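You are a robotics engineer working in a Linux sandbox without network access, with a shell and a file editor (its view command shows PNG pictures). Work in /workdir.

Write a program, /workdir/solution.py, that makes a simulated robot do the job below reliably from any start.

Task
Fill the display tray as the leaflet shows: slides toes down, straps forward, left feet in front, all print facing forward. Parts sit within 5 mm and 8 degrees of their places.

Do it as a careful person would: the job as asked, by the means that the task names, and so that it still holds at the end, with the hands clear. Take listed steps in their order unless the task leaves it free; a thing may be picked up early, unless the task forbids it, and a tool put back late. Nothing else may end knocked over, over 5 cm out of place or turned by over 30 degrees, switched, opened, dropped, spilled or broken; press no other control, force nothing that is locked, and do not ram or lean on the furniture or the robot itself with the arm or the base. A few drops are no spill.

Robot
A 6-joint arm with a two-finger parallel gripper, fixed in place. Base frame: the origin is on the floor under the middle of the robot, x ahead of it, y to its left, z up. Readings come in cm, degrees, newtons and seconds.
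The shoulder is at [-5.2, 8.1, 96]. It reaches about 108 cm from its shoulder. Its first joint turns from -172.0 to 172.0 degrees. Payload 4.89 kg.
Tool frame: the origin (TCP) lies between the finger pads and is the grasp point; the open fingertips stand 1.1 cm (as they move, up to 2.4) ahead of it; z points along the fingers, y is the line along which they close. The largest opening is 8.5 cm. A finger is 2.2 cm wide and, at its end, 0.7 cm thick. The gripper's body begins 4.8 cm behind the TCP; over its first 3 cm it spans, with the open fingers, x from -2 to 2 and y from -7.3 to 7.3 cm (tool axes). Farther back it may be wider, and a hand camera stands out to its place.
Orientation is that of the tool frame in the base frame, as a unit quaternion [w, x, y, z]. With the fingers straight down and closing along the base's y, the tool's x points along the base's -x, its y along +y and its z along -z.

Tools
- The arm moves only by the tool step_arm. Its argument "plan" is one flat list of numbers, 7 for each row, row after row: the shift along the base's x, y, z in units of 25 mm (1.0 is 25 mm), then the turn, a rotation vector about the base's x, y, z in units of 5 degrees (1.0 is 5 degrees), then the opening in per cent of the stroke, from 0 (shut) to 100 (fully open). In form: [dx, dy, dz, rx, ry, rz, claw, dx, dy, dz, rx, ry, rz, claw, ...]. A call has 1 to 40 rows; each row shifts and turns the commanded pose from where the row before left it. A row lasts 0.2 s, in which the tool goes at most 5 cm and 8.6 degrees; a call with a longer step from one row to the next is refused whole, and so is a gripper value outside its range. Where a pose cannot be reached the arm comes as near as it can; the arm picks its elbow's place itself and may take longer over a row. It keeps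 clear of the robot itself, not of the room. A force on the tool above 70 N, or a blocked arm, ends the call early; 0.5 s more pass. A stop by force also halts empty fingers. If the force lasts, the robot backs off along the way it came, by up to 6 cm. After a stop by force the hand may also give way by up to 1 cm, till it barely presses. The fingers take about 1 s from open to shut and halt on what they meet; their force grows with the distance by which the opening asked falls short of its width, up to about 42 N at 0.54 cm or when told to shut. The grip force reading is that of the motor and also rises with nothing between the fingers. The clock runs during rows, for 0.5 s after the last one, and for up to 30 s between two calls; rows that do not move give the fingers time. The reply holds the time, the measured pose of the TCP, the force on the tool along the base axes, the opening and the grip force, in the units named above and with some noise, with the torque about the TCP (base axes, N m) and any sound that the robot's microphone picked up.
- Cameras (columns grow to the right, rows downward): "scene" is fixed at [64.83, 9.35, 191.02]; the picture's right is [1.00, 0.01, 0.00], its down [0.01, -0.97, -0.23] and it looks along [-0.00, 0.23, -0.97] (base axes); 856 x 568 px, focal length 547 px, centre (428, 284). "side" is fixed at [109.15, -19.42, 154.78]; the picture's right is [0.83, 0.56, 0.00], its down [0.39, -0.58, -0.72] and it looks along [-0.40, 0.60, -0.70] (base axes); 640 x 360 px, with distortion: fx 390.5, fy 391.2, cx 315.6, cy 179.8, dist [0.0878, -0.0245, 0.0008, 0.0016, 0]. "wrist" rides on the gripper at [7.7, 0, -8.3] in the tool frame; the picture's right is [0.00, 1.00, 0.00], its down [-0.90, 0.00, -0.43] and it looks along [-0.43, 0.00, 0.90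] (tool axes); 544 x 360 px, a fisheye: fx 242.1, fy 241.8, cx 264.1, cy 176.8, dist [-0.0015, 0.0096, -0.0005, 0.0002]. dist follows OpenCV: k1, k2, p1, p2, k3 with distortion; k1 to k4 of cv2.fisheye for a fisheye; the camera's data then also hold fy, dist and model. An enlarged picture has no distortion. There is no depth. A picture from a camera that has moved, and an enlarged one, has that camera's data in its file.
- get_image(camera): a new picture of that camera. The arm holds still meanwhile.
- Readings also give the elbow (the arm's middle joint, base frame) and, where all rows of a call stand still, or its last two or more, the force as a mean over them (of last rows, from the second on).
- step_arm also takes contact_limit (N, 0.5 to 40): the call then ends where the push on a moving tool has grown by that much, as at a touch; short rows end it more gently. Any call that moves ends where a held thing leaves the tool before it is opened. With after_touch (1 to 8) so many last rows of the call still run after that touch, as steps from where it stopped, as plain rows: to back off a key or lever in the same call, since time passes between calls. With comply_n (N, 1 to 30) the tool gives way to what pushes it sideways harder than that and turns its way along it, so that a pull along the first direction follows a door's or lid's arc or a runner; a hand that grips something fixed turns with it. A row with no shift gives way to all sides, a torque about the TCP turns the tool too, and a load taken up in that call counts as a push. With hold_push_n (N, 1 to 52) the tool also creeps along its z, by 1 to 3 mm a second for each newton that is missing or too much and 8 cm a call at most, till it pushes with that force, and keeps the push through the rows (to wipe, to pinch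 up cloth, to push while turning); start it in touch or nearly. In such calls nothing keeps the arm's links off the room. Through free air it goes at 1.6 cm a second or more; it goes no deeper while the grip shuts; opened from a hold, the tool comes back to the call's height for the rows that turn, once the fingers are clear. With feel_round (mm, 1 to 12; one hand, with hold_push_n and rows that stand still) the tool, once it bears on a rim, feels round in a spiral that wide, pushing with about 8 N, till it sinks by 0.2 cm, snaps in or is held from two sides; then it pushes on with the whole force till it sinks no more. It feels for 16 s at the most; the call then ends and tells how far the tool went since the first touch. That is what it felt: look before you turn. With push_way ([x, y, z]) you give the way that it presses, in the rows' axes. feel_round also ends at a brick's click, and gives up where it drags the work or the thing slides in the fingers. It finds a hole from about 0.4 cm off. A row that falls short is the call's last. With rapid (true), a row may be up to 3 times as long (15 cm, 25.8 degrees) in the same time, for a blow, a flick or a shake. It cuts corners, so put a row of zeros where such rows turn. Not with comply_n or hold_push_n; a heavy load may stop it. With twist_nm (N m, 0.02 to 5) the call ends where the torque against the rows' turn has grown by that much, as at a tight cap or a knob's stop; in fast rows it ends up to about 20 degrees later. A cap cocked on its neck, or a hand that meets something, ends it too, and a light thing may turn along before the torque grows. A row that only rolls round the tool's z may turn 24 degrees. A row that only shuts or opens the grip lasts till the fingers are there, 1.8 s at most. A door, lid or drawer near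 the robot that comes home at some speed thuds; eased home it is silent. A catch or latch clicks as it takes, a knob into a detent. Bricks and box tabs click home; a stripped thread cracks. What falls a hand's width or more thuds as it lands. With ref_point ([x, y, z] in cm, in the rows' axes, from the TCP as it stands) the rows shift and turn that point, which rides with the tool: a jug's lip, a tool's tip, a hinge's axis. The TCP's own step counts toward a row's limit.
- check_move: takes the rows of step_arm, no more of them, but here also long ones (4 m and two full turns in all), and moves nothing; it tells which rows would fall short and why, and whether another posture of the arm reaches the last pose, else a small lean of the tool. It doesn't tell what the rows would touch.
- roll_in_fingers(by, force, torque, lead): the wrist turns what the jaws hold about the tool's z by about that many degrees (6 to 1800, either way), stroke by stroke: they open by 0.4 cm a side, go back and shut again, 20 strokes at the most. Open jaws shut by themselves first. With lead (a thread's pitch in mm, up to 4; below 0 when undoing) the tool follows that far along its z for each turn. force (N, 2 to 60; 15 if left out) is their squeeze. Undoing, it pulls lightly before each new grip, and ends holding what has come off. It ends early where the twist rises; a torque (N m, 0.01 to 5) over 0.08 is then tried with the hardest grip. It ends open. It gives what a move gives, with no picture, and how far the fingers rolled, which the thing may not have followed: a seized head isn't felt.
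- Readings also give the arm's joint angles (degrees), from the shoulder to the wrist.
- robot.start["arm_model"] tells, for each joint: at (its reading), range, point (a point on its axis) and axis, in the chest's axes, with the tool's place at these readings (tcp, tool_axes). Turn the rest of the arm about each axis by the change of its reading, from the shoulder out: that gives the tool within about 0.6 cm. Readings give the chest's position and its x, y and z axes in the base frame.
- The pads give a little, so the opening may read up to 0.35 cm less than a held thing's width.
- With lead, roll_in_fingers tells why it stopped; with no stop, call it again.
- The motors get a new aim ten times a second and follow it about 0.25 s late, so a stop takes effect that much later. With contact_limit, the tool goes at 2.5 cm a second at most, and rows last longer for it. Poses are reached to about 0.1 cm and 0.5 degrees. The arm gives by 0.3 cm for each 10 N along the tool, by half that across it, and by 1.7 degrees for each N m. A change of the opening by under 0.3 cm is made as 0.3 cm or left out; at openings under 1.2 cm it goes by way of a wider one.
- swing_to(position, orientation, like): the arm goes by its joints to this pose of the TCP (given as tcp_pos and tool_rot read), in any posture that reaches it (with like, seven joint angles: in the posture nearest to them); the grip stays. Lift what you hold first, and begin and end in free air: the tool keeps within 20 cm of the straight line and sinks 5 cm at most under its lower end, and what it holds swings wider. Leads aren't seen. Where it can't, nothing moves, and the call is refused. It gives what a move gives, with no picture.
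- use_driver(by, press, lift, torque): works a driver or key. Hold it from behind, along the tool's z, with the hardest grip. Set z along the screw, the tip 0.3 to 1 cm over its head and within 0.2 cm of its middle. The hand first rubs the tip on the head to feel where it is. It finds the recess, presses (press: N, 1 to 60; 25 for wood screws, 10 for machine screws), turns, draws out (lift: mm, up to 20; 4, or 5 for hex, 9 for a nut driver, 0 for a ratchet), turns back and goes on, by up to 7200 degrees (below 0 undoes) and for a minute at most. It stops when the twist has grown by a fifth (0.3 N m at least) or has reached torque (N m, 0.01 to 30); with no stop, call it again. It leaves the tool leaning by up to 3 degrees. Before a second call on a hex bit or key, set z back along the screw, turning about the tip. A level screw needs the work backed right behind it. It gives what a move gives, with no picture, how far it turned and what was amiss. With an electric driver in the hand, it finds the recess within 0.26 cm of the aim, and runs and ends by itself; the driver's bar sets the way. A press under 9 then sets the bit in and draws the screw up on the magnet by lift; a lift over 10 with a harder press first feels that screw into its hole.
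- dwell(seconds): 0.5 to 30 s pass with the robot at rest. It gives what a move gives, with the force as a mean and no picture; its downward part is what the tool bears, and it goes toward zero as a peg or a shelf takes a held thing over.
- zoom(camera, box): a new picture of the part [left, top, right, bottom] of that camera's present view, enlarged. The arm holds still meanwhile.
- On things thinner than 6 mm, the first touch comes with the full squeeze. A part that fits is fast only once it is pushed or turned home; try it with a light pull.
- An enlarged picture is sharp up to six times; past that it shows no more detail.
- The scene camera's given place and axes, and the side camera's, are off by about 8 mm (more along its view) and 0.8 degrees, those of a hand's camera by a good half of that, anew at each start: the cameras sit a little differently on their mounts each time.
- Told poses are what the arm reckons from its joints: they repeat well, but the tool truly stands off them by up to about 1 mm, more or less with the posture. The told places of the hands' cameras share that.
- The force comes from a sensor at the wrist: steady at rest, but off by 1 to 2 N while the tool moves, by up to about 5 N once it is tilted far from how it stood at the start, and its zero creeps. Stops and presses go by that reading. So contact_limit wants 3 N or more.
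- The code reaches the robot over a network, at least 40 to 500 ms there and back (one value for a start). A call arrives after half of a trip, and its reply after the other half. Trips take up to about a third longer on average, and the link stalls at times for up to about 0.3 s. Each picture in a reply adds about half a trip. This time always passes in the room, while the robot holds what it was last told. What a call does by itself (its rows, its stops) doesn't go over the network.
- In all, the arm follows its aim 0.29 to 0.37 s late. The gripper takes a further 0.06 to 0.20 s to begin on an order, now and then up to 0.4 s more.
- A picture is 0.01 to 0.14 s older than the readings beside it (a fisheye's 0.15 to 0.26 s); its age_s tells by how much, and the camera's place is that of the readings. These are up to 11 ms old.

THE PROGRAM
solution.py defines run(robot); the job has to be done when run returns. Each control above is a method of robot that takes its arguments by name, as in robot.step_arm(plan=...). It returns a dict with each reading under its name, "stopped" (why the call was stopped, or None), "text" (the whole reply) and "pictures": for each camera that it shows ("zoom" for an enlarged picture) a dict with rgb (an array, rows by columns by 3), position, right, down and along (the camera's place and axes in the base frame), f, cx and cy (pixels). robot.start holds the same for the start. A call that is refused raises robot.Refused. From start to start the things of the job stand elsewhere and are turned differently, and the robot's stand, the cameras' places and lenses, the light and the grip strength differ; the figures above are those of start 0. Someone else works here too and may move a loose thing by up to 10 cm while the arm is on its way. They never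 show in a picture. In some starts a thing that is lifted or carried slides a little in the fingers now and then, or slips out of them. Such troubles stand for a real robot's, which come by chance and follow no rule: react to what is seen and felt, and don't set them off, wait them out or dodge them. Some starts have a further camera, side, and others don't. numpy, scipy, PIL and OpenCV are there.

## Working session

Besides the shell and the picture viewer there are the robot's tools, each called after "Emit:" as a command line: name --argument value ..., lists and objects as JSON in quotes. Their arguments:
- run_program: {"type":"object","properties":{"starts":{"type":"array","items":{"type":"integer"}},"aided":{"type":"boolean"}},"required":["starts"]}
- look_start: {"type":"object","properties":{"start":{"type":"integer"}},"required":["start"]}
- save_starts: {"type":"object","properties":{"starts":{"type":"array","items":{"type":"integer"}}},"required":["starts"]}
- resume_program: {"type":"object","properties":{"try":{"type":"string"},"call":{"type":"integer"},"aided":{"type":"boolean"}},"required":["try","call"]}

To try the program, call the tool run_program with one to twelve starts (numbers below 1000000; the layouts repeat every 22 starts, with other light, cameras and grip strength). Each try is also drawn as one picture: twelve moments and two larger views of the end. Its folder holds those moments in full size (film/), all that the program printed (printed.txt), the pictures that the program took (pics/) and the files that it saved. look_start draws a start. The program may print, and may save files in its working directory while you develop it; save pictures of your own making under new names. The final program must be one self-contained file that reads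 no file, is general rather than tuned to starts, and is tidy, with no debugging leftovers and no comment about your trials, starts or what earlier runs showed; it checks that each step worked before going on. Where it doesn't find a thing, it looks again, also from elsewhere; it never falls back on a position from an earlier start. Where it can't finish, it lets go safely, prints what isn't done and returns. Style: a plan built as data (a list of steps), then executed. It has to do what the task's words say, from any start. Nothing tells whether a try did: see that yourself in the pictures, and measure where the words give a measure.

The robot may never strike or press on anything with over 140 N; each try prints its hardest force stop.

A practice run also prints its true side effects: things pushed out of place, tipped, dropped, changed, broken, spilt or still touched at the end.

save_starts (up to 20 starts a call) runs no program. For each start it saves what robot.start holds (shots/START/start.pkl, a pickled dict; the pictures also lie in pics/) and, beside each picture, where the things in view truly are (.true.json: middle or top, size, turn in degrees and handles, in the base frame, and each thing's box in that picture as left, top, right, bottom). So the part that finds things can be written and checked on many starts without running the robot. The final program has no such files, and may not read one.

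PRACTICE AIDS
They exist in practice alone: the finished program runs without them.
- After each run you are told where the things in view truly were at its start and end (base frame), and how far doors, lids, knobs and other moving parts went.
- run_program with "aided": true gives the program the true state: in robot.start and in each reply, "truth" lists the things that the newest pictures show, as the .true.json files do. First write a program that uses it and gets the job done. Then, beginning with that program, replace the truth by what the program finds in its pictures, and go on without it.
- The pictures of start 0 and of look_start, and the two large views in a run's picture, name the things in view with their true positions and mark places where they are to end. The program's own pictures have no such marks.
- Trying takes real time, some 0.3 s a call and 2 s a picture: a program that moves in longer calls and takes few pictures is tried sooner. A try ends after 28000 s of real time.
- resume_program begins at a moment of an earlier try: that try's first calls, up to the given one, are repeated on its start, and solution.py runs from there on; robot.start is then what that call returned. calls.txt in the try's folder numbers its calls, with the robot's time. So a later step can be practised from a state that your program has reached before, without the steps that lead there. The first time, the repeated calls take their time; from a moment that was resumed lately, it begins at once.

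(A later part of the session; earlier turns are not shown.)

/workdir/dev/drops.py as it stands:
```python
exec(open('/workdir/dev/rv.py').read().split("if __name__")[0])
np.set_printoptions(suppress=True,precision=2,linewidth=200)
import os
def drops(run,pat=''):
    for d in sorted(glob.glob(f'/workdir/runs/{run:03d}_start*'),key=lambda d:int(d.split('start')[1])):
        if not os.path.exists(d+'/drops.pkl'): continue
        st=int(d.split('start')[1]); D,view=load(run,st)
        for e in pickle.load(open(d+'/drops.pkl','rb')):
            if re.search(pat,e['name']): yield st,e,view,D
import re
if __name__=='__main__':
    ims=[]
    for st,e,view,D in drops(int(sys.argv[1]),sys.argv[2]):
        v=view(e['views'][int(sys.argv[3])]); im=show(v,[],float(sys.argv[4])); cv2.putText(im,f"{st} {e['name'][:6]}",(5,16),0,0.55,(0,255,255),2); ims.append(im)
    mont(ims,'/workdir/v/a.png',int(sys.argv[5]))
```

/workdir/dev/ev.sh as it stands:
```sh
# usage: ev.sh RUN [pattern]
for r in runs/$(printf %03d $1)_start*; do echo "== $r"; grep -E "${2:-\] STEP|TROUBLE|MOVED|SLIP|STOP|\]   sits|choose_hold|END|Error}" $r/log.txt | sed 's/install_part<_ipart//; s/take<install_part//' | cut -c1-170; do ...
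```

View /workdir/v/a.png

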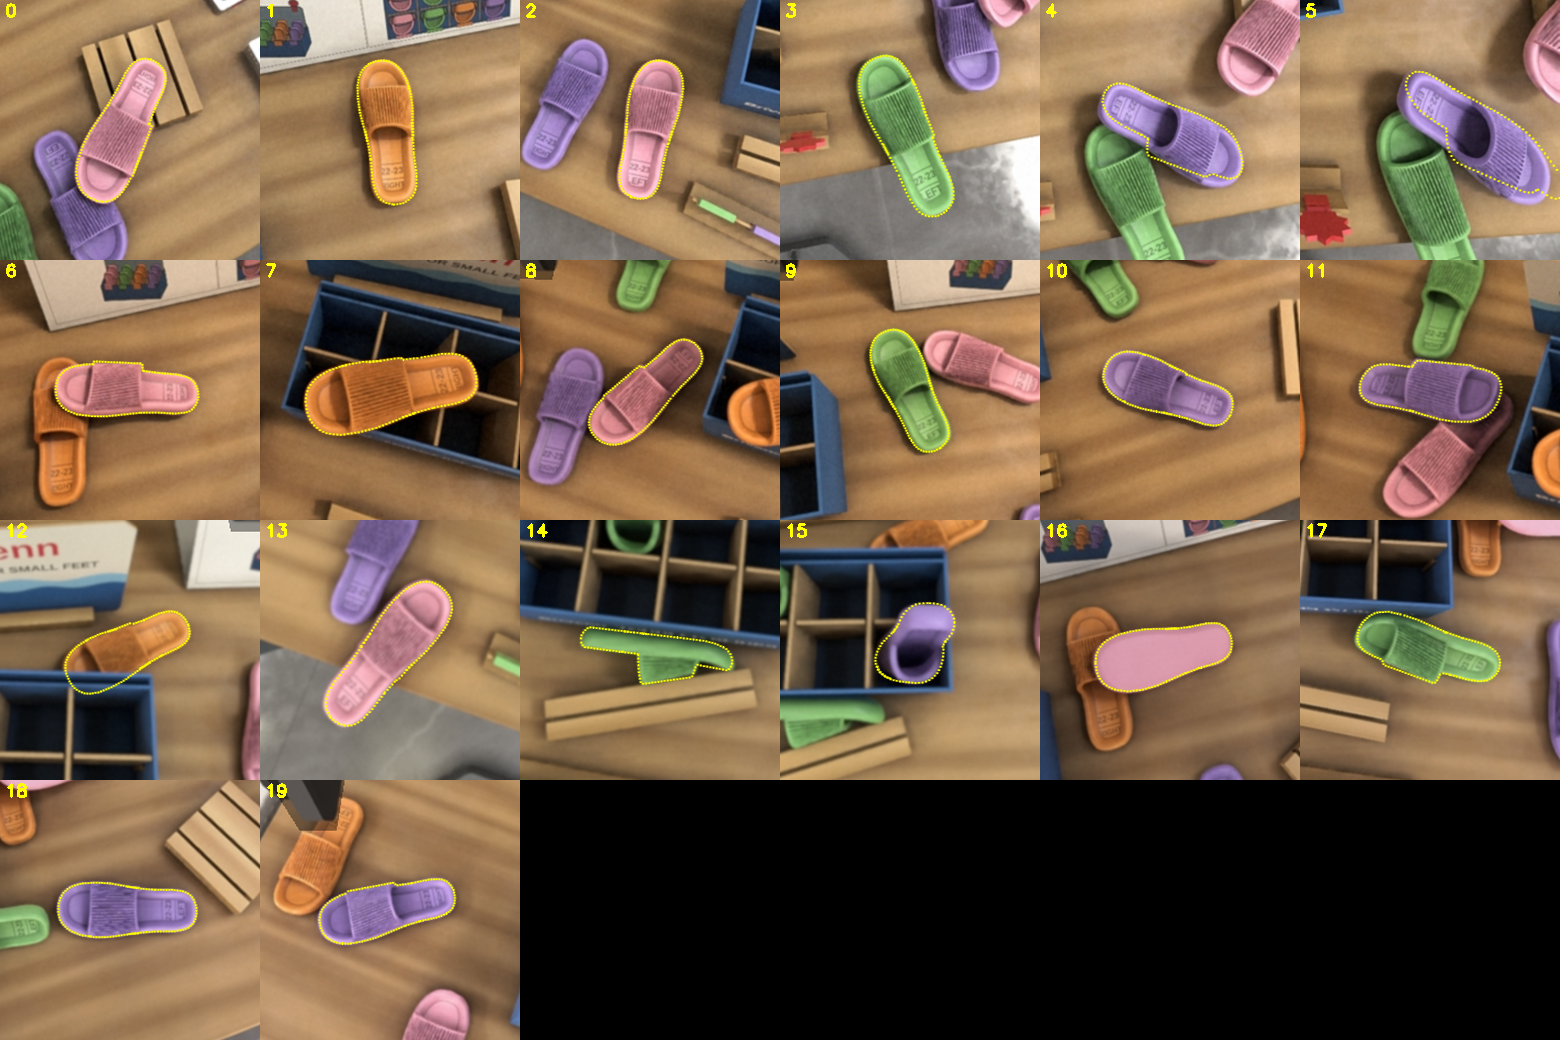

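```bash
cd /workdir; OMP_NUM_THREADS=1 python3 dev/hunt2.py 19 "clip|star" | cut -c1-190; cp v/a.png v/b.png;  OMP_NUM_THREADS=1 python3 dev/hunt2.py 18 "clip|star" | cut -c1-190; python3 -c "
import cv2,numpy as np
a,b=cv2.imread('v/b.png'),cv2.imread('v/a.png');cv2.imwrite('v/a.png',np.vstack([a,b]))"
```

```text
0 1 pink clip b0 sh [.29 .23 .24 .24 .18 .16 .24 .25] sc [.5  .5  .5  .47 .56 .56 .53 .5 ] err [-13.9  15.1  -1.6] tilt 166/0 t 3 3
1 1 green clip b7 sh [.1  .09 .09 .08 .08 .07 .11 .16] sc [.36 .34 .35 .35 .35 .35 .35 .36] err [ 16.7 -22.4   1.3] tilt 92/0 t 3 4
2 1 orange clip b1 sh [.74 .85 .76 .76 .37 .38 .27 .37] sc [.31 .3  .31 .32 .17 .18 .26 .24] err [-.2  .   .1] tilt 89/90 t 2 3
3 1 star b0 sh [.38 .24 .21 .35 .23 .16 .29 .28] sc [.23 .24 .25 .24 .2  .2  .19 .21] err None tilt 73/None t 5 8
4 3 pink clip b6 sh [.28 .29 .32 .27 .36 .33 .36 .32] sc [.47 .52 .45 .52 .46 .49 .5  .51] err [-3.2 24.6 -1.5] tilt 7/0 t 2 3
5 3 green clip b1 sh [.17 .19 .18 .16 .16 .16 .15 .11] sc [.42 .43 .44 .42 .44 .43 .46 .44] err [25.5 -7.9  5.6] tilt 88/90 t 2 3
6 3 orange clip b2 sh [.24 .25 .29 .17 .13 .17 .15 .12] sc [.5  .48 .47 .55 .5  .46 .53 .53] err [ 6.9 21.1  8.7] tilt 164/0 t 3 4
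7 3 star b0 sh [.65 .33 .35 .64 .2  .36 .32 .24] sc [.3  .22 .21 .29 .06 .14 .18 .15] err None tilt 1/None t 5 7
8 13 pink clip b6 sh [.28 .29 .29 .28 .18 .18 .32 .29] sc [.43 .46 .45 .45 .47 .47 .45 .45] err [-17.6   .4   1.6] tilt 158/90 t 3 4
9 13 green clip b7 sh [.39 .4  .4  .35 .26 .3  .34 .41] sc [.45 .46 .43 .45 .49 .51 .46 .48] err [17.9  6.7  1.4] tilt 24/90 t 3 4
10 13 orange clip b0 sh [.88 .84 .94 .63 .64 .67 .65 .51] sc [.24 .21 .17 .23 .17 .18 .2  .23] err [-.  -.1 -. ] tilt 2/0 t 3 3
11 13 star b2 sh [.4  .41 .42 .39 .25 .28 .28 .17] sc [.05 .06 .05 .05 .   .01 .04 .01] err None tilt 158/None t 4 8
12 18 pink clip b6 sh [.05 .08 .08 .08 .09 .07 .12 .09] sc [.23 .23 .23 .22 .22 .23 .24 .22] err [41.   2.8 -.8] tilt 109/0 t 3 4
13 18 green clip b3 sh [.24 .24 .2  .27 .12 .28 .22 .17] sc [.39 .41 .41 .4  .38 .32 .38 .45] err [ 1.6 -14.    1.4] tilt 119/90 t 2 3
0 1 pink clip b0 sh [.75 .61 .56 .65 .46 .45 .21 .67] sc [.38 .35 .38 .38 .29 .22 .32 .34] err [-.   .1  .1] tilt 64/61 t 3 4
1 1 star b3 sh [.29 .22 .2  .34 .21 .18 .2  .3 ] sc [ .06 -.02  .01  .06  .01 -.04  .05  .03] err None tilt 74/None t 4 6
2 3 pink clip b6 sh [.49 .58 .59 .64 .81 .57 .82 .64] sc [.38 .4  .35 .36 .36 .34 .36 .33] err [ .1  .1 -. ] tilt 2/180 t 3 3
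3 3 star b0 sh [. . . . . . . .] sc [ .   -.01 -.01 -.   -.01 -.    .    .  ] err None tilt 81/None t 4 5
4 6 pink clip b0 sh [.83 .69 .71 .75 .46 .46 .5  .74] sc [.54 .54 .55 .55 .35 .44 .53 .55] err [-.1 -.2  .1] tilt 92/90 t 3 4
5 8 pink clip b3 sh [.67 .66 .71 .71 .43 .4  .66 .33] sc [.44 .41 .43 .45 .24 .23 .4  .36] err [-.1  .   .2] tilt 98/90 t 3 3
6 8 star b0 sh [.95 .45 .42 .92 .5  .35] sc [.34 .17 .23 .33 .16 .18] err None tilt 0/None t 3 5
7 14 star b7 sh [.24 .2  .25 .26 .19 .15 .42 .68] sc [.42 .37 .32 .42 .34 .29 .38 .41] err None tilt 93/None t 4 6
8 16 pink clip b7 sh [.74 .71 .73 .71 .97 .84 .71 .98] sc [.13 .15 .14 .16 .2  .14 .15 .2 ] err [ .1  .  -. ] tilt 1/0 t 2 3
9 16 star b0 sh [.29 .37 .36 .27 .18 .2  .23 .27] sc [.36 .17 .17 .37 .31 .27 .37 .3 ] err None tilt 84/None t 5 7
10 18 pink clip b2 sh [.89 .81 .89 .83 .36 .39 .79 .38] sc [.57 .55 .58 .56 .38 .38 .56 .51] err [-.  -.1  .1] tilt 80/90 t 2 3
```

View /workdir/v/a.png

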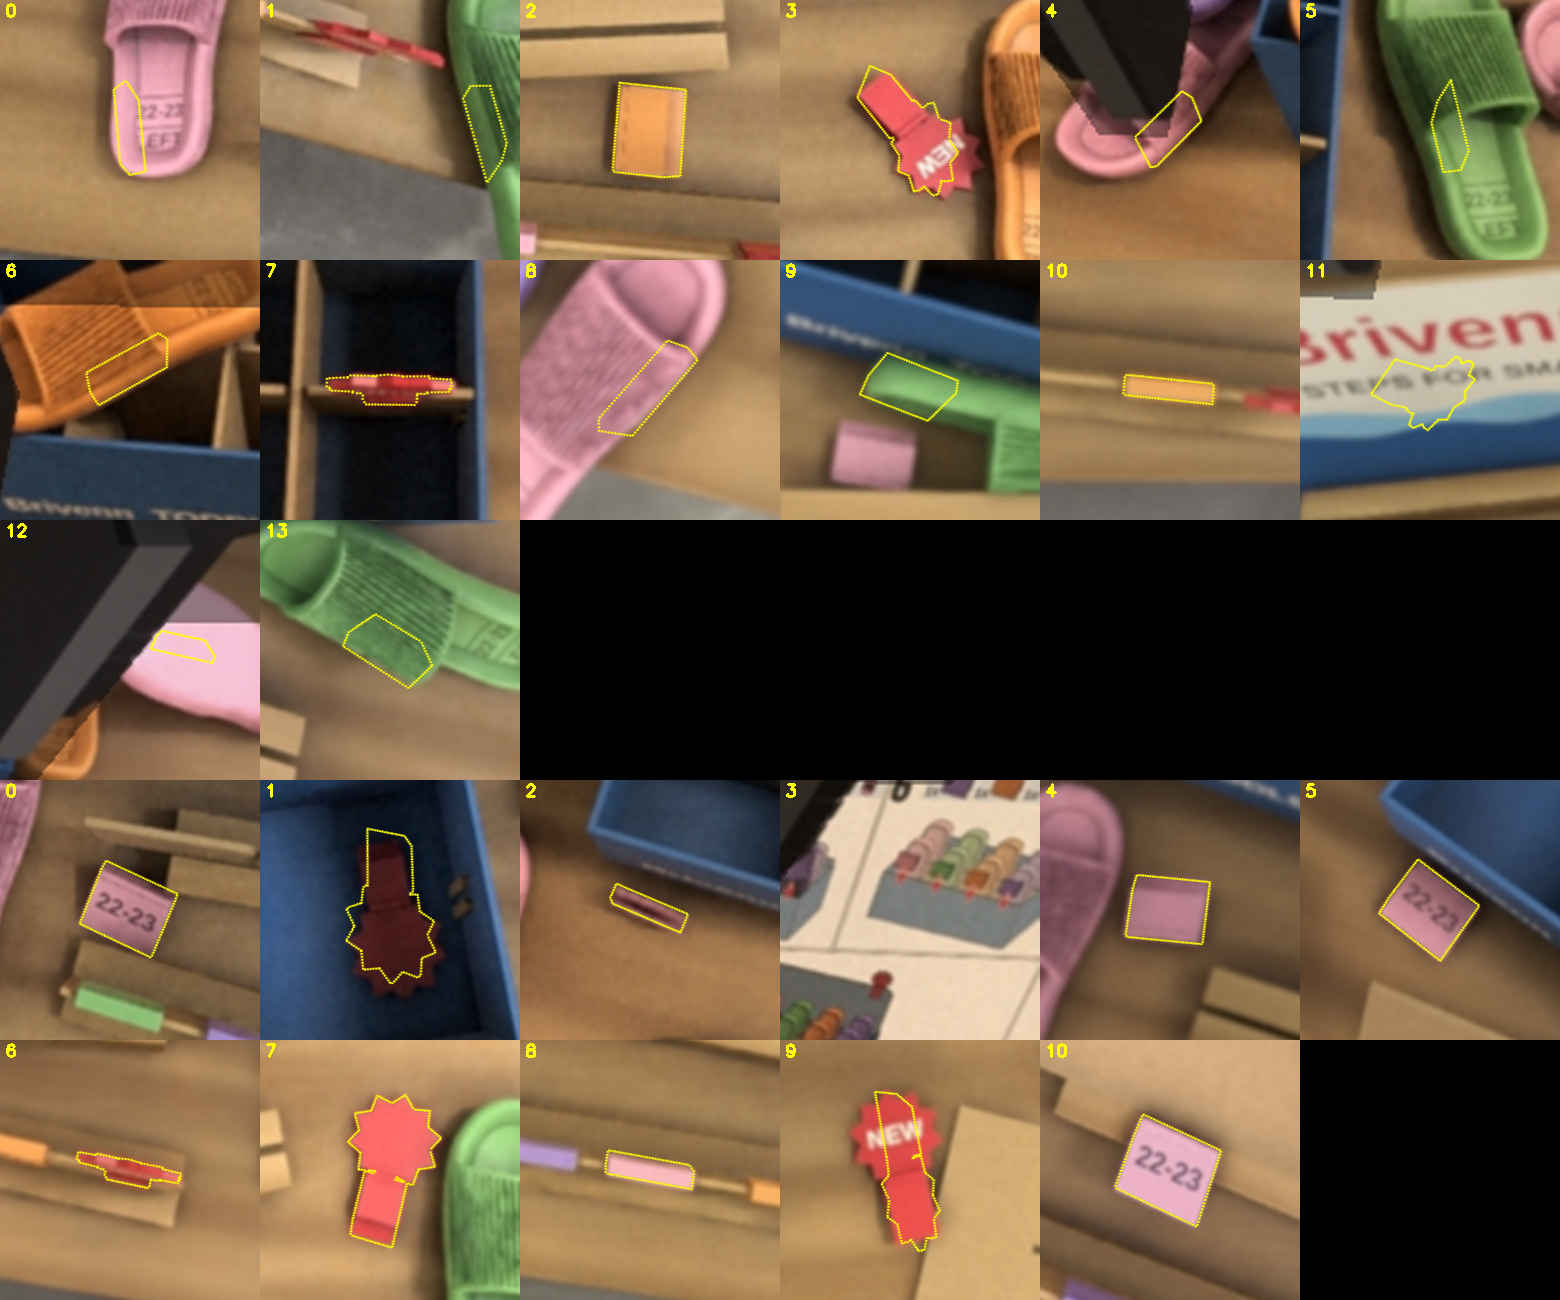

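```bash
cd /workdir; for s in 2 10 0 8; do echo == $s; grep -E "sits .*(left slide|clip)" runs/017_start$s/log.txt | sed 's/sits install_part<_ipart//' | cut -c1-175 | head -11; done; grep -n -A14 "STEP .*clip" runs/017_start2/log.txt | grep -E "STEP|lower|held|SLIP|truth" | cut -c1-170 | head -24
```

```text
== 2
[265 621s]    pink left slide True err [-0.01  0.    0.07  3.49  2.08 -0.71] true [-10.23  -2.91   7.9 ] (181, 90)
[285 666s]    purple left slide True err [-0.02 -0.12  0.31  1.47  0.41  0.8 ] true [10.07 -3.3   7.9 ] (180, 90)
[319 754s]    green left slide True err [ 0.14 -0.05  0.08  2.79  1.59  0.67] true [-3.55 -2.98  7.9 ] (181, 90)
[351 846s]    orange left slide True err [ 0.11 -0.14  0.14  1.16 -0.66  1.16] true [ 3.18 -3.27  7.9 ] (180, 90)
[373 894s]    pink clip True err [ 0.02  0.    0.02  0.   -0.15  0.  ] true [-10.2   -5.85   9.  ] (1, 0)
[395 937s]    green clip True err [-0.14  0.    0.09 -0.   -0.58 -0.  ] true [-3.6  -5.74  9.  ] (0, 0)
[417 980s]    orange clip False err [-0.03  0.    0.7   0.   -0.25  0.  ] true [ 3.37 -5.89  9.5 ] (0, 2)
== 10
[275 650s]    pink left slide True err [0.09 0.   0.18 2.77 2.13 1.56] true [-10.21  -3.     7.8 ] (180, 91)
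[296 697s]    purple left slide True err [-0.04 -0.27  0.2   0.55 -0.08 -0.28] true [10.15 -3.27  7.9 ] (179, 90)
[330 784s]    green left slide True err [ 0.04 -0.02  0.07  3.85  1.78  1.09] true [-3.44 -2.84  7.9 ] (179, 90)
[361 871s]    orange left slide True err [ 0.11 -0.13  0.16  1.2   0.68  0.8 ] true [ 3.35 -3.21  7.9 ] (181, 90)
[383 918s]    pink clip True err [ 0.01  0.    0.08 -0.    0.29  0.  ] true [-10.2   -5.87   9.  ] (-1, 0)
[405 962s]    green clip True err [ 0.12  0.   -0.01  0.   -0.57 -0.  ] true [-3.18 -5.95  9.  ] (0, 0)
[425 1005s]    orange clip True err [-0.02  0.    0.15  0.    0.17 -0.  ] true [ 3.37 -5.86  9.  ] (0, 0)
[447 1048s]    purple clip False err [-0.05  0.    0.61 -0.   -0.45  0.  ] true None []
== 0
[284 657s]    green left slide True err [ 0.13 -0.05 -0.04  1.79  1.86  0.76] true [-3.46 -2.91  7.9 ] (180, 90)
[318 735s]    pink left slide True err [ 0.09 -0.05  0.09  2.47  2.18  1.37] true [-10.31  -3.04   7.9 ] (181, 90)
[352 820s]    orange left slide True err [ 0.1  -0.06 -0.06  0.84  0.16  0.95] true [ 3.29 -3.03  7.9 ] (181, 90)
[383 903s]    purple left slide True err [-0.05 -0.11 -0.07  1.13  1.48  1.43] true [10.14 -2.98  7.9 ] (180, 90)
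[405 948s]    pink clip True err [ 0.05  0.   -0.07  0.   -0.5   0.  ] true [-10.16  -6.11   9.  ] (0, 0)
[427 990s]    green clip True err [ 0.06 -0.    0.11  0.   -0.38  0.  ] true [-3.35 -5.85  9.  ] (1, 0)
[449 1034s]    orange clip True err [0.02 0.   0.13 0.   0.05 0.  ] true [ 3.4 -5.9  9. ] (1, 0)
[471 1076s]    purple clip True err [ 0.18  0.    0.11  0.    0.27 -0.  ] true None []
== 8
[261 600s]    pink left slide True err [0.04 0.05 0.02 3.1  2.14 0.76] true [-10.16  -2.87   7.9 ] (180, 90)
[282 648s]    purple left slide True err [-0.02 -0.11  0.14  1.7   0.73  1.17] true [10.22 -3.01  7.9 ] (180, 90)
[316 734s]    green left slide True err [ 0.14 -0.05  0.12  2.45  2.09  0.53] true [-3.4  -2.99  7.9 ] (180, 90)
[351 821s]    orange left slide True err [ 0.16 -0.1   0.02  0.93 -1.77  0.39] true [ 3.25 -3.08  7.9 ] (180, 90)
[373 868s]    pink clip True err [-0.03  0.   -0.06 -0.   -0.16  0.  ] true [-10.21  -5.88   9.  ] (0, 0)
[393 908s]    green clip True err [ 0.07  0.    0.06 -0.    0.19 -0.  ] true [-3.3  -5.82  9.  ] (-1, 0)
[415 952s]    orange clip True err [ 0.16  0.    0.11  0.   -0.47  0.  ] true [ 3.53 -5.8   9.  ] (-1, 0)
[437 995s]    purple clip True err [ 0.08  0.    0.   -0.   -0.12 -0.  ] true None []
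376:[351 846s] STEP pink clip
381-[358 868s]   lower take<install_part left 0.04 off [ 0.09 -0.   -0.04 -0.15 -0.06  0.2 ] F [-0.12  0.03  0.01] w 2.37
383-[363 876s]    held pink size cl centre err [-0.13 -0.    0.01] tilt err 1
384-[364 876s]    held pink size cl centre err [-0.13 -0.    0.01] tilt err 1
389-[369 885s]   lower feed<put left 0.04 off [-0.06 -0.01 -0.04  0.08  0.07 -0.22] F [-0.8  -0.77  0.31] w 0.71
396:[373 894s] STEP green clip
401-[380 911s]   lower take<install_part left -0.04 off [-0.03 -0.04  0.04  0.05  0.1   0.1 ] F [0.18 0.27 0.08] w 2.39
403-[385 919s]    held green size c centre err [-0.12  0.05 -0.07] tilt err 1
404-[386 919s]    held green size c centre err [-0.12  0.05 -0.07] tilt err 1
409-[391 928s]   lower feed<put left -0.01 off [ 0.07  0.03  0.01  0.2   0.17 -0.15] F [0.01 0.33 0.13] w 0.71
420:[395 937s] STEP orange clip
425-[402 955s]   lower take<install_part left -0.02 off [-0.08  0.08  0.02 -0.    0.   -0.24] F [-0.12  0.24 -0.13] w 2.44
427-[407 963s]    held orange size  centre err [ 0.01  0.01 -0.01] tilt err 1
428-[408 963s]    held orange size  centre err [ 0.01  0.01 -0.01] tilt err 1
433-[413 972s]   lower feed<put left 0.03 off [-0.01  0.01 -0.03 -0.02  0.22 -0.1 ] F [-0.61 -0.71  0.5 ] w 0.71
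```

```bash
cd /workdir; for s in 2 10 0 8 11 12; do echo == $s; awk '/STEP/{p=($0~/slide/)} p&&/held/{h=$0} p&&/lower feed/{l=$0} p&&/\]   sits/{sub(/.*centre err/,"",h); sub(/.*left/,"",l); s=$0; sub(/.*_ipart/,"",s); sub(/err.*true/,"",s); sub(/off.*F/,"F",l); print s,"|",h,"|",l}' runs/017_start$s/log.txt | sed 's/  */ /g; s/slide //; s/tilt err//' | cut -c1-150; done
```

```text
== 2
 green right True [-3.35 2.52 7.9 ] (180, 90) | [-0.06 -0.04 -0.11]  -1 | 0.24 F [-1.58 -0.57 0.48] w 2.8
 purple right True [10.28 2.45 7.9 ] (179, 90) | [-0.14 -0.02 -0.12]  -1 | 0.10 F [-1.19 -0.74 -0.62] w 2.76
 pink right True [-10.09 2.6 7.9 ] (180, 90) | [-0.04 0.12 -0.01]  1 | 0.25 F [-1.26 -0.93 1.09] w 2.76
 orange right True [3.54 2.31 7.9 ] (180, 90) | [-0.1 0.08 -0.07]  -1 | 0.11 F [-1.2 -0.87 -1.06] w 2.76
 pink left True [-10.23 -2.91 7.9 ] (181, 90) | [ 0.07 0.08 -0.11]  0 | 0.19 F [-1.22 -0.32 1.44] w 2.76
 purple left True [10.07 -3.3 7.9 ] (180, 90) | [ 0.17 -0.04 -0.07]  -2 | 0.14 F [-1.59 -0.79 -0.15] w 2.76
 green left True [-3.55 -2.98 7.9 ] (181, 90) | [ 0.07 0.06 -0.1 ]  1 | 0.22 F [-1.16 -0.66 1.57] w 2.76
 orange left True [ 3.18 -3.27 7.9 ] (180, 90) | [ 0.02 0.18 -0.13]  1 | 0.11 F [-1. -0.73 -0.06] w 2.8
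== 10
 orange right True [3.48 2.25 7.9 ] (180, 90) | [-0.08 0.13 -0.06]  0 | 0.08 F [-0.47 0.21 5.73] w 2.53
 purple right True [10.43 2.28 7.9 ] (180, 90) | [-0.11 -0.04 0.07]  -1 | 0.10 F [-0.35 0.04 4.36] w 2.48
 pink right True [-10.32 2.67 7.9 ] (178, 90) | [-0.08 0.05 -0.01]  1 | 0.16 F [-0.3 -0.09 5.9 ] w 2.48
 green right True [-3.25 2.52 7.9 ] (180, 90) | [-0.1 0.09 -0.02]  0 | 0.19 F [-0.53 -0.1 6.04] w 2.48
 pink left True [-10.21 -3. 7.8 ] (180, 91) | [ 0.06 0.04 -0.08]  0 | 0.22 F [-0.42 0.22 6.61] w 2.48
 purple left True [10.15 -3.27 7.9 ] (179, 90) | [ 0.02 -0.01 0.02]  0 | 0.10 F [-0.68 0.24 5.08] w 2.48
 green left True [-3.44 -2.84 7.9 ] (179, 90) | [ 0.03 0.06 -0.1 ]  0 | 0.24 F [-0.74 0.11 6.53] w 2.48
 orange left True [ 3.35 -3.21 7.9 ] (181, 90) | [-0.04 0.17 -0.04]  1 | 0.08 F [-0.41 0.35 4.9 ] w 2.48
== 0
 purple right True [10.32 2.34 7.9 ] (180, 90) | [-0.09 -0.04 0. ]  -1 | 0.13 F [-0.92 0.46 3.29] w 2.52
 pink right True [-10.17 2.35 7.9 ] (180, 90) | [-0.06 0.18 -0.07]  1 | 0.19 F [-1. -0.03 3.04] w 2.48
 green right True [-3.2 2.43 7.9 ] (180, 90) | [-0.04 0.08 -0.05]  0 | 0.23 F [-1.21 -0.38 4.46] w 2.52
 orange right True [3.6 2.3 7.9] (179, 90) | [-0.06 0.18 -0.08]  1 | 0.15 F [-0.72 0.42 3.73] w 2.48
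 green left True [-3.46 -2.91 7.9 ] (180, 90) | [ 0.05 0.14 -0.07]  0 | 0.26 F [-0.58 0.02 4.1 ] w 2.48
 pink left True [-10.31 -3.04 7.9 ] (181, 90) | [ 0.07 0.16 -0.1 ]  1 | 0.20 F [-0.41 0.09 4.53] w 2.48
 orange left True [ 3.29 -3.03 7.9 ] (181, 90) | [ 0.06 0.11 -0.02]  1 | 0.12 F [0.06 0.55 2.42] w 2.48
 purple left True [10.14 -2.98 7.9 ] (180, 90) | [ 0.02 -0. 0.05]  0 | 0.17 F [-0.98 0.16 3.33] w 2.48
== 8
 green right True [-3.12 2.51 7.9 ] (180, 90) | [-0.08 0.09 -0.11]  0 | 0.19 F [-1.47 -0.41 1.63] w 2.68
 orange right True [3.48 2.21 7.9 ] (179, 90) | [-0.09 0.03 -0.08]  1 | 0.09 F [-1.23 -0.39 -0.51] w 2.68
 purple right True [10.23 2.29 7.9 ] (180, 90) | [-0.09 -0.1 -0.02]  0 | 0.07 F [-0.95 -0.05 -0.26] w 2.68
 pink right True [-10.19 2.51 7.9 ] (179, 90) | [-0.08 0.06 -0.1 ]  1 | 0.16 F [-1.19 -0.77 1.46] w 2.68
 pink left True [-10.16 -2.87 7.9 ] (180, 90) | [ 0.08 0.12 -0.08]  1 | 0.18 F [-1.3 -0.44 1.21] w 2.64
 purple left True [10.22 -3.01 7.9 ] (180, 90) | [ 0.05 -0.04 -0.07]  0 | 0.06 F [-1.46 -0.14 0.05] w 2.68
 green left True [-3.4 -2.99 7.9 ] (180, 90) | [ 0.07 0.06 -0.11]  0 | 0.19 F [-1.44 -0.25 1.73] w 2.68
 orange left True [ 3.25 -3.08 7.9 ] (180, 90) | [ 0.02 0.11 -0.13]  1 | 0.06 F [-1.24 -0.49 -0.07] w 2.68
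== 11
 green right True [-3.36 2.52 7.9 ] (179, 90) | [-0.1 0.11 -0.06]  1 | 0.22 F [1.01 0.81 3.02] w 2.73
 purple right True [10.37 2.48 7.9 ] (180, 90) | [-0.02 -0.03 -0.07]  -1 | 0.12 F [0.7 0.78 2.05] w 2.73
 pink right True [-10.23 2.37 7.9 ] (179, 90) | [-0. 0.11 -0.11]  1 | 0.16 F [0.73 0.25 2.8 ] w 2.73
 orange right False [2.6 2.55 7.9 ] (179, 88) | [-0.01 0.13 -0.16]  0 | 0.10 F [0.81 0.49 1.43] w 2.73
 orange right True [3.53 2.5 7.9 ] (179, 90) | [-0.08 -0.02 -0.19]  -1 | 0.09 F [0.5 0.32 1.73] w 2.73
 green left True [-3.67 -2.95 7.9 ] (180, 90) | [ 0.13 0.06 -0.04]  0 | 0.23 F [0.56 0.25 3.25] w 2.73
 purple left True [10.21 -3.1 7.9 ] (180, 90) | [ 0.17 -0.07 -0.06]  0 | 0.11 F [0.24 0.41 1.77] w 2.73
 pink left True [-10.25 -3.08 7.9 ] (180, 90) | [ 0.12 0.12 -0. ]  1 | 0.18 F [0.68 0.4 1.9 ] w 2.73
 orange left True [ 3.28 -3.18 7.9 ] (181, 90) | [ 0.04 0.14 -0.09]  1 | 0.10 F [ 0.72 0.24 -0.05] w 2.73
== 12
 green right True [-3.01 2.57 7.9 ] (181, 90) | [-0.02 -0. 0.03]  0 | 0.25 F [ 1.81 -2.69 2.75] w 2.6
 purple right True [10.29 2.13 7.9 ] (180, 90) | [-0.02 -0.06 0. ]  -1 | 0.11 F [ 1.75 -2.23 0.78] w 2.6
 pink right True [-10.17 2.51 7.9 ] (179, 90) | [-0.09 -0.01 -0.11]  0 | 0.18 F [ 1.68 -2.28 2.65] w 2.55
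 orange right True [3.55 2.29 7.9 ] (179, 90) | [0.01 0. 0.01]  -1 | 0.11 F [ 1.94 -1.81 1.38] w 2.55
 green left True [-3.49 -3.07 7.9 ] (180, 90) | [ 0.12 -0.03 -0.11]  -1 | 0.23 F [ 1.83 -1.93 3.77] w 2.55
 purple left True [10.25 -3.07 7.9 ] (180, 90) | [ 0.07 -0.04 -0.01]  -1 | 0.09 F [ 1.61 -2.45 2.14] w 2.55
 pink left True [-10.27 -2.91 7.9 ] (180, 90) | [ 0.12 0.05 -0.03]  0 | 0.17 F [ 1.39 -2.29 1.96] w 2.6
 orange left True [ 3.2 -3.06 7.9 ] (179, 90) | [ 0.1 0.01 -0.05]  0 | 0.13 F [ 2.29 -1.66 2.5 ] w 2.55
```

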